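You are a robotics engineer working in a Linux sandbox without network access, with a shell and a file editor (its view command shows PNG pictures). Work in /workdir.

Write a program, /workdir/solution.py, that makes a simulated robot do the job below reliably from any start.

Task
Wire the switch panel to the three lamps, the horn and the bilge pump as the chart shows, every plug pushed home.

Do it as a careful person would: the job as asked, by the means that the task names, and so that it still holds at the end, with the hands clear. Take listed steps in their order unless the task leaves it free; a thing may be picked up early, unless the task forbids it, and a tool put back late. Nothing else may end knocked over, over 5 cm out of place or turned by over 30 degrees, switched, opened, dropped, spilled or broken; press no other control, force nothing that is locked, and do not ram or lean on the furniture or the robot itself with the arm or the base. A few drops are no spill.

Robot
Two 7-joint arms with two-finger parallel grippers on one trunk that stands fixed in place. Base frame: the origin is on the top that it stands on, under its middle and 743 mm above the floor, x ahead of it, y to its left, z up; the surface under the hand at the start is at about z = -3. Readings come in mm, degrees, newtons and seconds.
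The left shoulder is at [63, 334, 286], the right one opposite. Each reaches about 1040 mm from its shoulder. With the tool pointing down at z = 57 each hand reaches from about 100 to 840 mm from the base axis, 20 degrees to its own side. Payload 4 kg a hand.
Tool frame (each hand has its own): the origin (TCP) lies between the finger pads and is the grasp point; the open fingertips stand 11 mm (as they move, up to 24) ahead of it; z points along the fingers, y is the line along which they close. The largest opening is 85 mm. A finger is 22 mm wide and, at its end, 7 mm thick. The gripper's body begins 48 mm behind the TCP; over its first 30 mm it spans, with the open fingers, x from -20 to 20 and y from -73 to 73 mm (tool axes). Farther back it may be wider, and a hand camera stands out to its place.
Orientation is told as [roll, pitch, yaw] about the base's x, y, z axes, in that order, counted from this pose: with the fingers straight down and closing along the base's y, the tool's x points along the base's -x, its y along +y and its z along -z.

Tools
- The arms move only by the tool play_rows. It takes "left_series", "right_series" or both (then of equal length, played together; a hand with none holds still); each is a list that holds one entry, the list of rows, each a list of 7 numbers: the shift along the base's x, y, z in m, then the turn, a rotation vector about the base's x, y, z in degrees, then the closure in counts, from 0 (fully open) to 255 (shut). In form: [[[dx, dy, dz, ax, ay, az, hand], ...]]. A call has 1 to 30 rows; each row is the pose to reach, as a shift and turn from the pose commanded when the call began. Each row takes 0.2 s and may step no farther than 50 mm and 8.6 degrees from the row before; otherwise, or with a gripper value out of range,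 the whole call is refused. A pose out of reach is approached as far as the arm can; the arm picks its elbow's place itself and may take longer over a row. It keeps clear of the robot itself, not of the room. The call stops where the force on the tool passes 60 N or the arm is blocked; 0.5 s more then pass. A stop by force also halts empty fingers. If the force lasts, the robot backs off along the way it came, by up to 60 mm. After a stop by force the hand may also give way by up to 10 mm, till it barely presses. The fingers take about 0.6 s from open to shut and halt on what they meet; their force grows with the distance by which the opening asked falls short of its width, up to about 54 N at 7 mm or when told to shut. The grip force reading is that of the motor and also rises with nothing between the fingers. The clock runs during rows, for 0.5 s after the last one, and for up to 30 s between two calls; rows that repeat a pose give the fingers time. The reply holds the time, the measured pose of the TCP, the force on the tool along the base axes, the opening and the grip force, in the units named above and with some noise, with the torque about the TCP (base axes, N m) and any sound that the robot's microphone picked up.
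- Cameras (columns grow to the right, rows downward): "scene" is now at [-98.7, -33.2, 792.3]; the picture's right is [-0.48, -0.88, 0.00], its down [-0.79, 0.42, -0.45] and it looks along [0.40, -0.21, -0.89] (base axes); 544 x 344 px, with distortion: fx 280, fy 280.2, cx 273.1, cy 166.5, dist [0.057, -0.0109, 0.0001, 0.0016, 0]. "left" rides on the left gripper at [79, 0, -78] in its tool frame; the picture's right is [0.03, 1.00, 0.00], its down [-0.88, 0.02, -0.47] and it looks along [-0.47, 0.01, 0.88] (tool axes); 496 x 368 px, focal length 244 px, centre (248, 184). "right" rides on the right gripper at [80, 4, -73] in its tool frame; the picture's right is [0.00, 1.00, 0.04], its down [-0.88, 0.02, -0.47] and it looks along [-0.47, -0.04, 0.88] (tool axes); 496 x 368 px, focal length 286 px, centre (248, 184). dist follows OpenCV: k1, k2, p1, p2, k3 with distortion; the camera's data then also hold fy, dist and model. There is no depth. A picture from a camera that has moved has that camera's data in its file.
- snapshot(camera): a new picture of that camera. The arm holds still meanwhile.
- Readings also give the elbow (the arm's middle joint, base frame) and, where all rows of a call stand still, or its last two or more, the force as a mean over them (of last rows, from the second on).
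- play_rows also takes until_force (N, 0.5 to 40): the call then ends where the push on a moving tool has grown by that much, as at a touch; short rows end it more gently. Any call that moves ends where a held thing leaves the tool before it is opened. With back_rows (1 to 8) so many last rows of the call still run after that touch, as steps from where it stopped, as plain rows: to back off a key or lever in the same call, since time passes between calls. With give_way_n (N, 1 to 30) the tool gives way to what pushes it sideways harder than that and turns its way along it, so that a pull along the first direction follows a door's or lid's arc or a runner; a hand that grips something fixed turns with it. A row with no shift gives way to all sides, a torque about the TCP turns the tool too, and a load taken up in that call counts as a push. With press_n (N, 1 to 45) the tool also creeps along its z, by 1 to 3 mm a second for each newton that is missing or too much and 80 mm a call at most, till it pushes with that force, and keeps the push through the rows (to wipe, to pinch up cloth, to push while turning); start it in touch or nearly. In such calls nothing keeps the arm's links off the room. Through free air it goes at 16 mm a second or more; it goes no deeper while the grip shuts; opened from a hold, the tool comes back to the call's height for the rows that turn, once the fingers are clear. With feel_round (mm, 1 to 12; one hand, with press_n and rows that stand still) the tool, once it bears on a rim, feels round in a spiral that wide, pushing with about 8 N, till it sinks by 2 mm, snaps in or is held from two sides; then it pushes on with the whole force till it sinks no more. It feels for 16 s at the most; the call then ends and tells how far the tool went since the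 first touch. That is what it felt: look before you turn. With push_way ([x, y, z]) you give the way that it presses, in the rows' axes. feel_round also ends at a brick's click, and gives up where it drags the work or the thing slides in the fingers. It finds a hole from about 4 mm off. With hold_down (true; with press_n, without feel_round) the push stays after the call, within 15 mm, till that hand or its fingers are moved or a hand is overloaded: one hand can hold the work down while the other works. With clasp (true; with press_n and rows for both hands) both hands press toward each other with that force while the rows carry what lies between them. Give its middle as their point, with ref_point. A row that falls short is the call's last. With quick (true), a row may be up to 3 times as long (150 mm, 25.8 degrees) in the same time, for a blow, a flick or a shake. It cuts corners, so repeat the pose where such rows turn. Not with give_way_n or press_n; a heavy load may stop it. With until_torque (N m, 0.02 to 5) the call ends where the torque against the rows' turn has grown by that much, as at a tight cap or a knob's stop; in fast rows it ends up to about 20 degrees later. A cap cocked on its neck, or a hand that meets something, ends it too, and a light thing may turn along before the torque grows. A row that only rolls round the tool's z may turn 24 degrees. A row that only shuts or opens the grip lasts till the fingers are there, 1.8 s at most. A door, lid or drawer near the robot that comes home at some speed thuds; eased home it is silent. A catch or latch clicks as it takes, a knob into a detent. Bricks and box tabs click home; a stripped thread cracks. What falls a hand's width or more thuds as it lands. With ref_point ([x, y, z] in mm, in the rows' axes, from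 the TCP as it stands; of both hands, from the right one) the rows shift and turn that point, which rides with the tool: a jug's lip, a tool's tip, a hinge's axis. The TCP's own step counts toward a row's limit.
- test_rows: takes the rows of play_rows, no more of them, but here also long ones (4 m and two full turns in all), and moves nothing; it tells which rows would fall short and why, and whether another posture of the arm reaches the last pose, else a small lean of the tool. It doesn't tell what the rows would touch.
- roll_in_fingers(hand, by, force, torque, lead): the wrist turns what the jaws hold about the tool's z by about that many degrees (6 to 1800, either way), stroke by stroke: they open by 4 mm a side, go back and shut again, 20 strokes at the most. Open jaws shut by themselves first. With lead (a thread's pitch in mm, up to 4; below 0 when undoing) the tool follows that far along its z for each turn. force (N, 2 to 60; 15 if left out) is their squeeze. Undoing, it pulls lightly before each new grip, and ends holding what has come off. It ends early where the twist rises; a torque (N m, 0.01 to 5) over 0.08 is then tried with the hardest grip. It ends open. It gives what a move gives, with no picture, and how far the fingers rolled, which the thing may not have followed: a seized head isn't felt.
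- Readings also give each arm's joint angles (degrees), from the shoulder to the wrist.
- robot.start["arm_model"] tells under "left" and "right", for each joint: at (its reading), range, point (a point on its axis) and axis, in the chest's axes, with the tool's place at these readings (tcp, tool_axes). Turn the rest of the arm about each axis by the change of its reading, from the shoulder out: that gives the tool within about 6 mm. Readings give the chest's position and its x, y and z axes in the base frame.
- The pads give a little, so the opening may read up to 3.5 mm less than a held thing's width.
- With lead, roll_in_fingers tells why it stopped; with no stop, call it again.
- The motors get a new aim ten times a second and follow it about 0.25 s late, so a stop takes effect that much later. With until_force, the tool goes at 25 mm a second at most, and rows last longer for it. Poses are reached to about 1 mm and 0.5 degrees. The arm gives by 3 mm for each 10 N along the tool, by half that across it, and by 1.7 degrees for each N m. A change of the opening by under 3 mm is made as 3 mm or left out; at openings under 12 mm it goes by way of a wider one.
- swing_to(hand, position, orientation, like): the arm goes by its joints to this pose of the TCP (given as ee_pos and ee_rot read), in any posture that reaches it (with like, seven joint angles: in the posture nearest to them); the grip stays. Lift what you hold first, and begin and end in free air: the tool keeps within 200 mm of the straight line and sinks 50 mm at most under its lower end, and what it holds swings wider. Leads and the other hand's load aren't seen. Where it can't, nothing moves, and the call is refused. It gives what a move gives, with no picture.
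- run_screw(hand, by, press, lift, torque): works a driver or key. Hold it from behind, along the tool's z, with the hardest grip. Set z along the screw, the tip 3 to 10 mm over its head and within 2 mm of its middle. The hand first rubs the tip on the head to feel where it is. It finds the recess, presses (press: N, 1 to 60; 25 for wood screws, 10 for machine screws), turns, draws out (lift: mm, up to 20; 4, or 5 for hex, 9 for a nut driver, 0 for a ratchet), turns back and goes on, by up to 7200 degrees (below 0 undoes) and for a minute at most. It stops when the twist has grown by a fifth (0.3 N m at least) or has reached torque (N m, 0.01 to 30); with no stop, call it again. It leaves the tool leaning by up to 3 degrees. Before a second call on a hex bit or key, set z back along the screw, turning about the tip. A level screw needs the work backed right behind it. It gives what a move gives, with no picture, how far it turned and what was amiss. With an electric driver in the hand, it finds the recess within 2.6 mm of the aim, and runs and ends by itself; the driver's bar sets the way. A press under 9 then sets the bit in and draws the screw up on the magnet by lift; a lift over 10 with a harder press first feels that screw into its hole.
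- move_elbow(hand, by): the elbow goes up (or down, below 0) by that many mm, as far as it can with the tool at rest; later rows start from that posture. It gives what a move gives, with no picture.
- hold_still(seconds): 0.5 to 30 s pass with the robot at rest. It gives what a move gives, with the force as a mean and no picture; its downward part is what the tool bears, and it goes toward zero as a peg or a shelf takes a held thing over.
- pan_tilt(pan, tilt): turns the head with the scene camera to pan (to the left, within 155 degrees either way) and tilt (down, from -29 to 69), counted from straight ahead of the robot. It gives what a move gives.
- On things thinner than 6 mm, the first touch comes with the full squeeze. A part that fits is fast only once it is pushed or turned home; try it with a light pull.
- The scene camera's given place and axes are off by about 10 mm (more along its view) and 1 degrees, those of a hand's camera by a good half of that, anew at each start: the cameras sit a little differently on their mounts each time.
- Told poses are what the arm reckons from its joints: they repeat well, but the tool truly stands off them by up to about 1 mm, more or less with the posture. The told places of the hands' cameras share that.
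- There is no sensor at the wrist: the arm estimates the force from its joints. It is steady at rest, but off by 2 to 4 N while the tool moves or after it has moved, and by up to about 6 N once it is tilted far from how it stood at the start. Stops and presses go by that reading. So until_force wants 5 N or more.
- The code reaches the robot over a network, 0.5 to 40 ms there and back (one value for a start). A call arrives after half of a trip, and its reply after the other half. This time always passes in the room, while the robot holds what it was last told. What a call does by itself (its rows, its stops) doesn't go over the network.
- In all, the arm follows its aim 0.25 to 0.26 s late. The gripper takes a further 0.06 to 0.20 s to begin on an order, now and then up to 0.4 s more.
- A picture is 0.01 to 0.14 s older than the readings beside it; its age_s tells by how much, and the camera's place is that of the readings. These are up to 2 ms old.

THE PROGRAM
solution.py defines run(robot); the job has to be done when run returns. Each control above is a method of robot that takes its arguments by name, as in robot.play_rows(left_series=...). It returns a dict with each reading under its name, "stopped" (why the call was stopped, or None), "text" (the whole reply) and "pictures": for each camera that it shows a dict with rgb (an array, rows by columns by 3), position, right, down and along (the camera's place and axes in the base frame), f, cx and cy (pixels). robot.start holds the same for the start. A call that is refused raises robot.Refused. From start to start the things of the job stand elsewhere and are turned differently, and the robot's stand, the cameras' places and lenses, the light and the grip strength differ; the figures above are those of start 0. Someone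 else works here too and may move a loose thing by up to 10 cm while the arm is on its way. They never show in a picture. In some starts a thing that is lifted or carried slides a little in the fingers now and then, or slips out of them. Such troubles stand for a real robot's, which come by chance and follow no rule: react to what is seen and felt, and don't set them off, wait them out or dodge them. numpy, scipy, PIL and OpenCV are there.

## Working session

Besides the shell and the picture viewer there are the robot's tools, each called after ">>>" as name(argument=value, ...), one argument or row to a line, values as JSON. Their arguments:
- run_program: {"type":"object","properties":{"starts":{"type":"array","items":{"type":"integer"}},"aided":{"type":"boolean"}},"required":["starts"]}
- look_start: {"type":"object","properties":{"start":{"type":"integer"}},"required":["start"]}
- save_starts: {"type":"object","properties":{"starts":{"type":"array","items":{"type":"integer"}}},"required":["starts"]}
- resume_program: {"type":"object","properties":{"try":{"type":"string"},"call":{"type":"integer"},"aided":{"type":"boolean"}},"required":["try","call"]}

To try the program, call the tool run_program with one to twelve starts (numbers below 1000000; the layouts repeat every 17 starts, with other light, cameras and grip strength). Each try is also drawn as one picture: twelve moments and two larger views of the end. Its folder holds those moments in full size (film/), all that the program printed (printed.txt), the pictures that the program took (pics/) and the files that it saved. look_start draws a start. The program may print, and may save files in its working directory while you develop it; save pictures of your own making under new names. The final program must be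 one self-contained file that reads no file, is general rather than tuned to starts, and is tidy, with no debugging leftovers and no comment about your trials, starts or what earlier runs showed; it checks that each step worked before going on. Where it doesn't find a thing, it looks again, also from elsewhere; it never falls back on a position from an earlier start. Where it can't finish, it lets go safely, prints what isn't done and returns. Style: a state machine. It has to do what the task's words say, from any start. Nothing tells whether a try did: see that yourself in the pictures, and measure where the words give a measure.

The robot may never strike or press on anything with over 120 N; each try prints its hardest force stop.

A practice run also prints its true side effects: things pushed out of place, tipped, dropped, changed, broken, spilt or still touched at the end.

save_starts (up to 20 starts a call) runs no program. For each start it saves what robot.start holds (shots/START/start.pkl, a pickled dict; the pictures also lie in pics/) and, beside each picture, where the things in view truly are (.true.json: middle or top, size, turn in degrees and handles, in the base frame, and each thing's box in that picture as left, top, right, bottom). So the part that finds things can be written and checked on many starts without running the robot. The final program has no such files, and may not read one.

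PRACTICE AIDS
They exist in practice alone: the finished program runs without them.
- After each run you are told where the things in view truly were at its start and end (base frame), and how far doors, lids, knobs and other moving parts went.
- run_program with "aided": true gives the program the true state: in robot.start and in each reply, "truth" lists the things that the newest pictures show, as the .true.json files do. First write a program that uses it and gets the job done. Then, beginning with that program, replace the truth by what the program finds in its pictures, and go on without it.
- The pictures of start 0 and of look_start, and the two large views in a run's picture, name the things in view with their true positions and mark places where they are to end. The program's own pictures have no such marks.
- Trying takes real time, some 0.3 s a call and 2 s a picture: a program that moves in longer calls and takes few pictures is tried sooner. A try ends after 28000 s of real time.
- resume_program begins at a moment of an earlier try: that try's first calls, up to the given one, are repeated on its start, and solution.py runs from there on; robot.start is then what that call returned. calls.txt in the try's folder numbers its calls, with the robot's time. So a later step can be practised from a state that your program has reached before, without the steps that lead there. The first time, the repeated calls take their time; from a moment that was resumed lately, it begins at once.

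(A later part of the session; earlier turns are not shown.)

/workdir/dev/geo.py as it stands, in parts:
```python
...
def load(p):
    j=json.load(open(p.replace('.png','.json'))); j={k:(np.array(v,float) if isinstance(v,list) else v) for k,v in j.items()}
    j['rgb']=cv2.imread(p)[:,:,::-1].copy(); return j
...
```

>>> run_program(
  starts=[627722,368443,163935,637457,809736,612809,353747,900672,579987,231693,812334,865942],
)

```text
start 627722: the program ran to its end; ended at 791 s after 493 calls; force stops 0; side effects: none; picture: runs/048_start627722/film.png
truly, at the start (base frame, mm): red lead middle [515.0, 113.0, -1.0]; red plug middle [596.0, 58.0, 1.0], turned -143.0 degrees; red plug middle [569.0, 28.0, 3.0], turned -153.0 degrees; yellow lead middle [781.0, 231.0, -3.0]; yellow plug middle [742.0, 141.0, 1.0], turned 135.0 degrees; yellow plug middle [683.0, 169.0, 1.0], turned 134.0 degrees; white lead middle [297.0, 83.0, -2.0]; white plug middle [395.0, 33.0, 1.0], turned -132.0 degrees; white plug middle [347.0, -12.0, 1.0], turned -129.0 degrees; brown lead middle [210.0, 82.0, -3.0]; brown plug middle [255.0, -12.0, 1.0], turned -171.0 degrees; brown plug middle [194.0, -27.0, 1.0], turned -179.0 degrees; green lead middle [459.0, 86.0, -2.0]; green plug middle [503.0, -10.0, 1.0], turned -152.0 degrees; green plug middle [440.0, -18.0, 1.0], turned -179.0 degrees; wiring chart middle [551.0, -272.0, 155.0], turned -174.0 degrees
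truly, at the end (base frame, mm): red lead middle [664.0, 54.0, 21.0]; red plug middle [815.0, 1.0, 31.0], turned -172.0 degrees; red plug middle [542.0, -26.0, 31.0], turned -175.0 degrees; yellow lead middle [600.0, 66.0, 21.0]; yellow plug middle [726.0, -8.0, 31.0], turned -174.0 degrees; yellow plug middle [492.0, -31.0, 31.0], turned -175.0 degrees; white lead middle [532.0, 66.0, 16.0]; white plug middle [636.0, -17.0, 31.0], turned -174.0 degrees; white plug middle [443.0, -36.0, 31.0], turned -175.0 degrees; brown lead middle [311.0, 49.0, 11.0]; brown plug middle [393.0, -41.0, 31.0], turned -174.0 degrees; brown plug middle [249.0, -55.0, 31.0], turned -175.0 degrees; green lead middle [257.0, 33.0, 14.0]; green plug middle [343.0, -46.0, 32.0], turned -174.0 degrees; green plug middle [154.0, -65.0, 30.0], turned -175.0 degrees; wiring chart middle [551.0, -272.0, 155.0], turned -174.0 degrees
All five leads are wired.

start 368443: the program ran to its end; ended at 713 s after 431 calls; force stops 0; side effects: none; picture: runs/048_start368443/film.png
truly, at the start (base frame, mm): red lead middle [728.0, 117.0, -6.0]; red plug middle [719.0, 9.0, -2.0], turned 148.0 degrees; red plug middle [680.0, 39.0, -2.0], turned 138.0 degrees; yellow lead middle [824.0, 287.0, -6.0]; yellow plug middle [825.0, 172.0, -2.0], turned 167.0 degrees; yellow plug middle [738.0, 218.0, -2.0], turned 144.0 degrees; white lead middle [294.0, 76.0, -6.0]; white plug middle [396.0, 69.0, -2.0], turned -110.0 degrees; white plug middle [360.0, -28.0, -2.0], turned -128.0 degrees; brown lead middle [179.0, 122.0, -6.0]; brown plug middle [229.0, 22.0, -2.0], turned -165.0 degrees; brown plug middle [141.0, 18.0, -2.0], turned 176.0 degrees; green lead middle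 [517.0, 134.0, -6.0]; green plug middle [625.0, 71.0, -2.0], turned -135.0 degrees; green plug middle [490.0, 16.0, -2.0], turned -177.0 degrees; wiring chart middle [577.0, -254.0, 132.0], turned -170.0 degrees
truly, at the end (base frame, mm): red lead middle [715.0, 69.0, 13.0]; red plug middle [862.0, 16.0, 27.0], turned -170.0 degrees; red plug middle [587.0, -16.0, 27.0], turned -175.0 degrees; yellow lead middle [647.0, 75.0, 13.0]; yellow plug middle [774.0, 5.0, 27.0], turned -173.0 degrees; yellow plug middle [539.0, -22.0, 27.0], turned -174.0 degrees; white lead middle [583.0, 75.0, 9.0]; white plug middle [684.0, -5.0, 27.0], turned -173.0 degrees; white plug middle [491.0, -26.0, 27.0], turned -176.0 degrees; brown lead middle [360.0, 56.0, 9.0]; brown plug middle [443.0, -33.0, 27.0], turned -173.0 degrees; brown plug middle [297.0, -49.0, 27.0], turned -174.0 degrees; green lead middle [289.0, 43.0, 12.0]; green plug middle [395.0, -37.0, 27.0], turned -173.0 degrees; green plug middle [203.0, -60.0, 27.0], turned -174.0 degrees; wiring chart middle [577.0, -254.0, 132.0], turned -170.0 degrees
All five leads are wired.

start 163935: the program ran to its end; ended at 818 s after 498 calls; force stops 0; side effects: none; picture: runs/048_start163935/film.png
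truly, at the start (base frame, mm): red lead middle [646.0, 227.0, -4.0]; red plug middle [719.0, 143.0, 0.0], turned -165.0 degrees; red plug middle [585.0, 112.0, 0.0], turned 164.0 degrees; yellow lead middle [752.0, 263.0, -4.0]; yellow plug middle [804.0, 191.0, 0.0], turned -159.0 degrees; yellow plug middle [758.0, 144.0, 0.0], turned -169.0 degrees; white lead middle [340.0, 106.0, -4.0]; white plug middle [404.0, 4.0, 0.0], turned -158.0 degrees; white plug middle [331.0, 14.0, 0.0], turned -159.0 degrees; brown lead middle [210.0, 113.0, -4.0]; brown plug middle [251.0, 8.0, 0.0], turned -170.0 degrees; brown plug middle [195.0, 18.0, 0.0], turned -170.0 degrees; green lead middle [414.0, 193.0, -4.0]; green plug middle [511.0, 125.0, 0.0], turned -140.0 degrees; green plug middle [453.0, 114.0, 0.0], turned -125.0 degrees; wiring chart middle [605.0, -220.0, 142.0], turned -167.0 degrees
truly, at the end (base frame, mm): red lead middle [693.0, 129.0, 16.0]; red plug middle [846.0, 97.0, 29.0], turned -163.0 degrees; red plug middle [575.0, 26.0, 29.0], turned -167.0 degrees; yellow lead middle [623.0, 124.0, 13.0]; yellow plug middle [759.0, 74.0, 29.0], turned -164.0 degrees; yellow plug middle [530.0, 14.0, 29.0], turned -166.0 degrees; white lead middle [556.0, 115.0, 12.0]; white plug middle [673.0, 51.0, 29.0], turned -165.0 degrees; white plug middle [484.0, 2.0, 29.0], turned -165.0 degrees; brown lead middle [343.0, 65.0, 11.0]; brown plug middle [438.0, -10.0, 29.0], turned -165.0 degrees; brown plug middle [295.0, -47.0, 29.0], turned -166.0 degrees; green lead middle [275.0, 43.0, 12.0]; green plug middle [393.0, -21.0, 27.0], turned -165.0 degrees; green plug middle [203.0, -70.0, 28.0], turned -166.0 degrees; wiring chart middle [605.0, -220.0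, 142.0], turned -167.0 degrees
All five leads are wired.

start 637457: the program ran to its end; ended at 890 s after 538 calls; force stops 0; side effects: none; picture: runs/048_start637457/film.png
truly, at the start (base frame, mm): red lead middle [237.0, 158.0, 2.0]; red plug middle [345.0, 177.0, 6.0], turned -95.0 degrees; red plug middle [330.0, 137.0, 6.0], turned -73.0 degrees; yellow lead middle [281.0, 331.0, 2.0]; yellow plug middle [373.0, 379.0, 6.0], turned -86.0 degrees; yellow plug middle [393.0, 284.0, 6.0], turned -102.0 degrees; white lead middle [133.0, -112.0, 2.0]; white plug middle [220.0, -56.0, 6.0], turned -81.0 degrees; white plug middle [246.0, -124.0, 6.0], turned -80.0 degrees; brown lead middle [234.0, -294.0, 2.0]; brown plug middle [278.0, -188.0, 6.0], turned -24.0 degrees; brown plug middle [341.0, -269.0, 6.0], turned -56.0 degrees; green lead middle [297.0, 27.0, 2.0]; green plug middle [372.0, 3.0, 6.0], turned -102.0 degrees; green plug middle [369.0, -68.0, 6.0], turned -100.0 degrees; wiring chart middle [651.0, 68.0, 144.0], turned -94.0 degrees
truly, at the end (base frame, mm): red lead middle [339.0, 253.0, 22.0]; red plug middle [420.0, 386.0, 36.0], turned -93.0 degrees; red plug middle [398.0, 109.0, 35.0], turned -95.0 degrees; yellow lead middle [321.0, 185.0, 20.0]; yellow plug middle [413.0, 296.0, 36.0], turned -94.0 degrees; yellow plug middle [394.0, 61.0, 36.0], turned -95.0 degrees; white lead middle [307.0, 117.0, 20.0]; white plug middle [406.0, 207.0, 36.0], turned -94.0 degrees; white plug middle [390.0, 12.0, 36.0], turned -95.0 degrees; brown lead middle [284.0, -98.0, 16.0]; brown plug middle [387.0, -36.0, 36.0], turned -94.0 degrees; brown plug middle [375.0, -182.0, 36.0], turned -95.0 degrees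; green lead middle [292.0, -153.0, 21.0]; green plug middle [382.0, -84.0, 37.0], turned -95.0 degrees; green plug middle [367.0, -276.0, 35.0], turned -96.0 degrees
All five leads are wired.

start 809736: the program ran to its end; ended at 902 s after 531 calls; force stops 0; side effects: none; picture: runs/048_start809736/film.png
truly, at the start (base frame, mm): red lead middle [293.0, 89.0, -3.0]; red plug middle [370.0, 179.0, 2.0], turned -53.0 degrees; red plug middle [388.0, 109.0, 2.0], turned -54.0 degrees; yellow lead middle [181.0, 218.0, -3.0]; yellow plug middle [250.0, 309.0, 2.0], turned -53.0 degrees; yellow plug middle [283.0, 239.0, 2.0], turned -51.0 degrees; white lead middle [287.0, -100.0, -3.0]; white plug middle [394.0, -89.0, 2.0], turned -101.0 degrees; white plug middle [381.0, -152.0, 2.0], turned -101.0 degrees; brown lead middle [204.0, -194.0, -3.0]; brown plug middle [305.0, -173.0, 2.0], turned -107.0 degrees; brown plug middle [305.0, -244.0, 2.0], turned -101.0 degrees; green lead middle [234.0, -28.0, -1.0]; green plug middle [323.0, 30.0, 2.0], turned -74.0 degrees; green plug middle [342.0, -30.0, 2.0], turned -75.0 degrees; wiring chart middle [654.0, -14.0, 146.0], turned -88.0 degrees
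truly, at the end (base frame, mm): red lead middle [331.0, 228.0, 16.0]; red plug middle [401.0, 367.0, 31.0], turned -86.0 degrees; red plug middle [405.0, 91.0, 31.0], turned -91.0 degrees; yellow lead middle [320.0, 158.0, 14.0]; yellow plug middle [402.0, 277.0, 31.0], turned -86.0 degrees; yellow plug middle [407.0, 43.0, 31.0], turned -92.0 degrees; white lead middle [337.0, 82.0, 20.0]; white plug middle [405.0, 188.0, 31.0], turned -89.0 degrees; white plug middle [408.0, -7.0, 32.0], turned -89.0 degrees; brown lead middle [313.0, -133.0, 13.0]; brown plug middle [409.0, -56.0, 31.0], turned -88.0 degrees; brown plug middle [412.0, -202.0, 31.0], turned -89.0 degrees; green lead middle [318.0, -201.0, 16.0]; green plug middle [410.0, -104.0, 31.0], turned -89.0 degrees; green plug middle [413.0, -296.0, 31.0], turned -90.0 degrees
All five leads are wired.

start 612809: the program ran to its end; ended at 849 s after 527 calls; force stops 0; side effects: none; picture: runs/048_start612809/film.png
truly, at the start (base frame, mm): red lead middle [208.0, 154.0, 3.0]; red plug middle [300.0, 100.0, 6.0], turned -134.0 degrees; red plug middle [267.0, 72.0, 5.0], turned -128.0 degrees; yellow lead middle [266.0, 212.0, 1.0]; yellow plug middle [353.0, 239.0, 5.0], turned -99.0 degrees; yellow plug middle [377.0, 210.0, 5.0], turned -73.0 degrees; white lead middle [240.0, -109.0, 1.0]; white plug middle [354.0, -92.0, 5.0], turned -94.0 degrees; white plug middle [325.0, -174.0, 5.0], turned -111.0 degrees; brown lead middle [268.0, -276.0, 1.0]; brown plug middle [375.0, -257.0, 5.0], turned -100.0 degrees; brown plug middle [354.0, -360.0, 5.0], turned -125.0 degrees; green lead middle [272.0, 11.0, 1.0]; green plug middle [380.0, 24.0, 5.0], turned -102.0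 degrees; green plug middle [367.0, -38.0, 5.0], turned -102.0 degrees; wiring chart middle [666.0, -45.0, 161.0], turned -92.0 degrees
truly, at the end (base frame, mm): red lead middle [340.0, 163.0, 25.0]; red plug middle [419.0, 297.0, 35.0], turned -93.0 degrees; red plug middle [405.0, 21.0, 35.0], turned -93.0 degrees; yellow lead middle [323.0, 94.0, 20.0]; yellow plug middle [414.0, 207.0, 35.0], turned -92.0 degrees; yellow plug middle [402.0, -28.0, 35.0], turned -95.0 degrees; white lead middle [313.0, 25.0, 16.0]; white plug middle [410.0, 117.0, 35.0], turned -93.0 degrees; white plug middle [400.0, -77.0, 35.0], turned -93.0 degrees; brown lead middle [296.0, -194.0, 17.0]; brown plug middle [397.0, -126.0, 35.0], turned -93.0 degrees; brown plug middle [390.0, -272.0, 35.0], turned -94.0 degrees; green lead middle [296.0, -266.0, 20.0]; green plug middle [394.0, -175.0, 36.0], turned -93.0 degrees; green plug middle [385.0, -367.0, 35.0], turned -93.0 degrees
All five leads are wired.

start 353747: the program ran to its end; ended at 907 s after 540 calls; force stops 0; side effects: none; picture: runs/048_start353747/film.png
truly, at the start (base frame, mm): red lead middle [205.0, 127.0, -4.0]; red plug middle [243.0, 216.0, 1.0], turned -43.0 degrees; red plug middle [282.0, 200.0, 1.0], turned -22.0 degrees; yellow lead middle [250.0, 368.0, -4.0]; yellow plug middle [347.0, 368.0, 1.0], turned -113.0 degrees; yellow plug middle [347.0, 312.0, 1.0], turned -103.0 degrees; white lead middle [196.0, -57.0, -2.0]; white plug middle [289.0, -14.0, 1.0], turned -91.0 degrees; white plug middle [306.0, -98.0, 1.0], turned -94.0 degrees; brown lead middle [124.0, -206.0, -4.0]; brown plug middle [212.0, -172.0, 1.0], turned -86.0 degrees; brown plug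 middle [233.0, -198.0, 1.0], turned -76.0 degrees; green lead middle [255.0, 19.0, -4.0]; green plug middle [377.0, -4.0, 1.0], turned -110.0 degrees; green plug middle [303.0, -70.0, 1.0], turned -124.0 degrees; wiring chart middle [647.0, 35.0, 143.0], turned -91.0 degrees
truly, at the end (base frame, mm): red lead middle [338.0, 272.0, 17.0]; red plug middle [415.0, 407.0, 30.0], turned -93.0 degrees; red plug middle [398.0, 128.0, 30.0], turned -94.0 degrees; yellow lead middle [320.0, 204.0, 14.0]; yellow plug middle [410.0, 317.0, 30.0], turned -93.0 degrees; yellow plug middle [396.0, 80.0, 30.0], turned -94.0 degrees; white lead middle [307.0, 135.0, 13.0]; white plug middle [404.0, 227.0, 30.0], turned -92.0 degrees; white plug middle [393.0, 33.0, 30.0], turned -93.0 degrees; brown lead middle [289.0, -83.0, 11.0]; brown plug middle [390.0, -15.0, 29.0], turned -92.0 degrees; brown plug middle [381.0, -162.0, 30.0], turned -94.0 degrees; green lead middle [289.0, -153.0, 15.0]; green plug middle [387.0, -62.0, 30.0], turned -93.0 degrees; green plug middle [376.0, -256.0, 30.0], turned -94.0 degrees
All five leads are wired.

start 900672: the program ran to its end; ended at 893 s after 549 calls; force stops 0; side effects: none; picture: runs/048_start900672/film.png
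truly, at the start (base frame, mm): red lead middle [207.0, 173.0, -3.0]; red plug middle [301.0, 136.0, 1.0], turned -128.0 degrees; red plug middle [289.0, 112.0, 1.0], turned -110.0 degrees; yellow lead middle [271.0, 263.0, -3.0]; yellow plug middle [361.0, 350.0, 1.0], turned -57.0 degrees; yellow plug middle [375.0, 223.0, 1.0], turned -88.0 degrees; white lead middle [285.0, -126.0, -3.0]; white plug middle [380.0, -107.0, 1.0], turned -99.0 degrees; white plug middle [392.0, -135.0, 1.0], turned -81.0 degrees; brown lead middle [208.0, -238.0, -3.0]; brown plug middle [310.0, -203.0, 1.0], turned -86.0 degrees; brown plug middle [305.0, -240.0, 1.0], turned -70.0 degrees; green lead middle [291.0, 74.0, -3.0]; green plug middle [399.0, 119.0, 1.0], turned -99.0 degrees; green plug middle [375.0, 62.0, 1.0], turned -104.0 degrees; wiring chart middle [666.0, 65.0, 147.0], turned -91.0 degrees
truly, at the end (base frame, mm): red lead middle [349.0, 220.0, 18.0]; red plug middle [421.0, 357.0, 30.0], turned -91.0 degrees; red plug middle [416.0, 78.0, 30.0], turned -91.0 degrees; yellow lead middle [333.0, 149.0, 17.0]; yellow plug middle [419.0, 267.0, 30.0], turned -91.0 degrees; yellow plug middle [415.0, 31.0, 30.0], turned -92.0 degrees; white lead middle [324.0, 83.0, 12.0]; white plug middle [418.0, 177.0, 30.0], turned -91.0 degrees; white plug middle [414.0, -17.0, 30.0], turned -92.0 degrees; brown lead middle [314.0, -136.0, 12.0]; brown plug middle [413.0, -65.0, 30.0], turned -91.0 degrees; brown plug middle [410.0, -212.0, 30.0], turned -91.0 degrees; green lead middle [323.0, -224.0, 14.0]; green plug middle [411.0, -113.0, 30.0], turned -91.0 degrees; green plug middle [408.0, -307.0, 30.0], turned -92.0 degrees
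All five leads are wired.

start 579987: the program ran to its end; ended at 789 s after 483 calls; force stops 0; side effects: none; picture: runs/048_start579987/film.png
truly, at the start (base frame, mm): red lead middle [282.0, 220.0, -2.0]; red plug middle [403.0, 248.0, 3.0], turned -89.0 degrees; red plug middle [361.0, 159.0, 3.0], turned -99.0 degrees; yellow lead middle [198.0, 417.0, -2.0]; yellow plug middle [300.0, 454.0, 3.0], turned -93.0 degrees; yellow plug middle [299.0, 364.0, 3.0], turned -98.0 degrees; white lead middle [248.0, -4.0, -2.0]; white plug middle [363.0, -18.0, 3.0], turned -103.0 degrees; white plug middle [319.0, -68.0, 3.0], turned -109.0 degrees; brown lead middle [292.0, -185.0, -2.0]; brown plug middle [384.0, -136.0, 3.0], turned -80.0 degrees; brown plug middle [403.0, -211.0, 3.0], turned -88.0 degrees; green lead middle [276.0, 98.0, -2.0]; green plug middle [383.0, 134.0, 3.0], turned -82.0 degrees; green plug middle [372.0, 76.0, 3.0], turned -86.0 degrees; wiring chart middle [677.0, 123.0, 141.0], turned -94.0 degrees
truly, at the end (base frame, mm): red lead middle [364.0, 285.0, 19.0]; red plug middle [434.0, 424.0, 32.0], turned -89.0 degrees; red plug middle [434.0, 145.0, 32.0], turned -90.0 degrees; yellow lead middle [350.0, 215.0, 18.0]; yellow plug middle [434.0, 334.0, 32.0], turned -90.0 degrees; yellow plug middle [433.0, 97.0, 32.0], turned -91.0 degrees; white lead middle [342.0, 148.0, 13.0]; white plug middle [434.0, 244.0, 32.0], turned -89.0 degrees; white plug middle [433.0, 49.0, 32.0], turned -90.0 degrees; brown lead middle [336.0, -72.0, 13.0]; brown plug middle [433.0, 2.0, 32.0], turned -90.0 degrees; brown plug middle [433.0, -146.0, 32.0], turned -90.0 degrees; green lead middle [342.0, -143.0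, 13.0]; green plug middle [433.0, -46.0, 32.0], turned -90.0 degrees; green plug middle [433.0, -240.0, 32.0], turned -90.0 degrees
All five leads are wired.

start 231693: the program ran to its end; ended at 903 s after 531 calls; force stops 0; side effects: none; picture: runs/048_start231693/film.png
truly, at the start (base frame, mm): red lead middle [218.0, 86.0, 3.0]; red plug middle [300.0, 69.0, 5.0], turned -106.0 degrees; red plug middle [325.0, 79.0, 6.0], turned -112.0 degrees; yellow lead middle [231.0, 151.0, 2.0]; yellow plug middle [301.0, 213.0, 5.0], turned -70.0 degrees; yellow plug middle [326.0, 199.0, 5.0], turned -46.0 degrees; white lead middle [270.0, -247.0, 0.0]; white plug middle [338.0, -158.0, 5.0], turned -50.0 degrees; white plug middle [377.0, -232.0, 5.0], turned -67.0 degrees; brown lead middle [221.0, -387.0, 0.0]; brown plug middle [290.0, -361.0, 5.0], turned -98.0 degrees; brown plug middle [338.0, -363.0, 5.0], turned -70.0 degrees; green lead middle [271.0, -64.0, 0.0]; green plug middle [373.0, -19.0, 5.0], turned -80.0 degrees; green plug middle [373.0, -103.0, 5.0], turned -97.0 degrees; wiring chart middle [653.0, -85.0, 141.0], turned -88.0 degrees
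truly, at the end (base frame, mm): red lead middle [336.0, 92.0, 28.0]; red plug middle [396.0, -42.0, 34.0], turned -90.0 degrees; red plug middle [394.0, 238.0, 34.0], turned -88.0 degrees; yellow lead middle [313.0, 30.0, 20.0]; yellow plug middle [395.0, 149.0, 34.0], turned -89.0 degrees; yellow plug middle [397.0, -89.0, 34.0], turned -91.0 degrees; white lead middle [305.0, -39.0, 14.0]; white plug middle [395.0, 58.0, 33.0], turned -88.0 degrees; white plug middle [397.0, -136.0, 34.0], turned -90.0 degrees; brown lead middle [301.0, -257.0, 15.0]; brown plug middle [398.0, -183.0, 33.0], turned -89.0 degrees; brown plug middle [399.0, -331.0, 34.0], turned -91.0 degrees; green lead middle [308.0, -329.0, 15.0]; green plug middle [398.0, -230.0, 34.0], turned -90.0 degrees; green plug middle [400.0, -426.0, 34.0], turned -90.0 degrees
All five leads are wired.

start 812334: the program ran to its end; ended at 1509 s after 893 calls; force stops 0; side effects: none; picture: runs/048_start812334/film.png
truly, at the start (base frame, mm): red lead middle [202.0, -15.0, -2.0]; red plug middle [311.0, 15.0, 0.0], turned -94.0 degrees; red plug middle [288.0, -37.0, 0.0], turned -65.0 degrees; yellow lead middle [186.0, 166.0, -5.0]; yellow plug middle [291.0, 178.0, 0.0], turned -95.0 degrees; yellow plug middle [282.0, 115.0, 0.0], turned -103.0 degrees; white lead middle [209.0, -161.0, -5.0]; white plug middle [330.0, -178.0, 0.0], turned -110.0 degrees; white plug middle [258.0, -258.0, 0.0], turned -134.0 degrees; brown lead middle [167.0, -453.0, -5.0]; brown plug middle [193.0, -347.0, 0.0], turned -28.0 degrees; brown plug middle [235.0, -376.0, 0.0], turned -24.0 degrees; green lead middle [209.0, -47.0, -1.0]; green plug middle [297.0, -112.0, 0.0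], turned -135.0 degrees; green plug middle [262.0, -120.0, 0.0], turned -157.0 degrees; wiring chart middle [639.0, -162.0, 153.0], turned -101.0 degrees
truly, at the end (base frame, mm): red lead middle [351.0, 39.0, 20.0]; red plug middle [433.0, 182.0, 30.0], turned -98.0 degrees; red plug middle [378.0, -87.0, 30.0], turned -100.0 degrees; yellow lead middle [310.0, -3.0, 12.0]; yellow plug middle [416.0, 95.0, 30.0], turned -102.0 degrees; yellow plug middle [369.0, -135.0, 30.0], turned -103.0 degrees; white lead middle [288.0, -72.0, 11.0]; white plug middle [398.0, 7.0, 30.0], turned -101.0 degrees; white plug middle [358.0, -184.0, 30.0], turned -101.0 degrees; brown lead middle [240.0, -282.0, 10.0]; brown plug middle [349.0, -233.0, 29.0], turned -101.0 degrees; brown plug middle [321.0, -375.0, 29.0], turned -102.0 degrees; green lead middle [257.0, -361.0, 13.0]; green plug middle [302.0, -469.0, 29.0], turned -101.0 degrees; green plug middle [339.0, -282.0, 31.0], turned 78.0 degrees
All five leads are wired.

start 865942: the program ran to its end; ended at 904 s after 552 calls; force stops 0; side effects: none; picture: runs/048_start865942/film.png
truly, at the start (base frame, mm): red lead middle [209.0, 39.0, 0.0]; red plug middle [239.0, 151.0, 4.0], turned -37.0 degrees; red plug middle [335.0, 44.0, 4.0], turned -80.0 degrees; yellow lead middle [184.0, 222.0, 0.0]; yellow plug middle [283.0, 284.0, 4.0], turned -74.0 degrees; yellow plug middle [286.0, 182.0, 4.0], turned -91.0 degrees; white lead middle [259.0, -162.0, 0.0]; white plug middle [366.0, -177.0, 4.0], turned -113.0 degrees; white plug middle [335.0, -239.0, 4.0], turned -122.0 degrees; brown lead middle [258.0, -389.0, 0.0]; brown plug middle [319.0, -303.0, 4.0], turned -60.0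 degrees; brown plug middle [382.0, -400.0, 4.0], turned -84.0 degrees; green lead middle [242.0, -66.0, 0.0]; green plug middle [346.0, -58.0, 4.0], turned -108.0 degrees; green plug middle [337.0, -90.0, 4.0], turned -82.0 degrees; wiring chart middle [638.0, -8.0, 148.0], turned -86.0 degrees
truly, at the end (base frame, mm): red lead middle [303.0, 140.0, 20.0]; red plug middle [363.0, 284.0, 33.0], turned -87.0 degrees; red plug middle [379.0, 3.0, 33.0], turned -88.0 degrees; yellow lead middle [293.0, 70.0, 16.0]; yellow plug middle [368.0, 194.0, 33.0], turned -87.0 degrees; yellow plug middle [382.0, -44.0, 33.0], turned -87.0 degrees; white lead middle [288.0, 2.0, 15.0]; white plug middle [373.0, 104.0, 33.0], turned -87.0 degrees; white plug middle [384.0, -90.0, 33.0], turned -87.0 degrees; brown lead middle [295.0, -216.0, 15.0]; brown plug middle [387.0, -137.0, 33.0], turned -86.0 degrees; brown plug middle [396.0, -285.0, 33.0], turned -87.0 degrees; green lead middle [303.0, -287.0, 17.0]; green plug middle [389.0, -184.0, 33.0], turned -87.0 degrees; green plug middle [401.0, -380.0, 32.0], turned -88.0 degrees
All five leads are wired.
```

```bash
cd /workdir; python3 - <<'EOF'
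import glob,json,numpy as np
from PIL import Image
fs=sorted(glob.glob('runs/048_start812334/pics/*.png'),key=lambda f:int(f.split('/')[-1].split('_')[0]))
W=Image.new('RGB',(1400,800))
for i,f in enumerate(fs[-3:-1]):
    im=Image.open(f); c=json.load(open(f[:-4]+'.json')); d=np.array([358,-184,30])-c['position']
    u,v=[c['f']*d@c[k]/(d@c['along'])+c[m] for k,m in (('right','cx'),('down','cy'))]
    W.paste(im,(0,400*i)); W.paste(im.crop((int(u-112),int(v-50),int(u+113),int(v+50))).resize((900,400),Image.LANCZOS),(500,400*i))
W.save('view/last.png')
EOF
cmp solution.py runs/048_start812334/solution.py && echo same
```

```text
same
```

View /workdir/view/last.png

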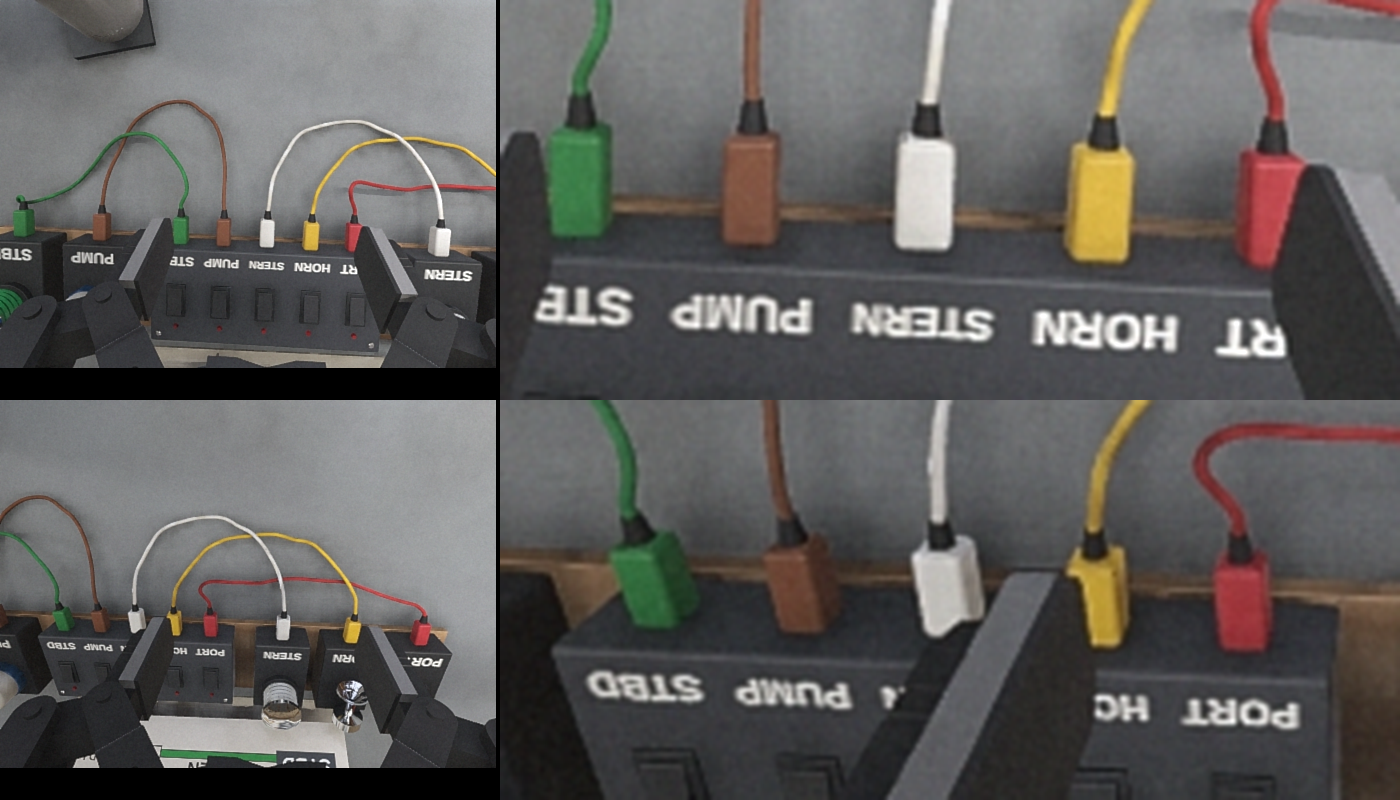

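```bash
cd /workdir && cmp solution.py old/v13/solution.py && python3 -c "
import random,glob
random.seed(49)
s=[17*random.randrange(1000,58000)+l for l in (1,3,5,7,16,1,3,5,7,16,14,2)]
print(s,[n for n in s if glob.glob(f'runs/*_start{n}')])"
```

```text
[91512, 400625, 477399, 140121, 377416, 854931, 634613, 586624, 916919, 72351, 774449, 66914] []
```

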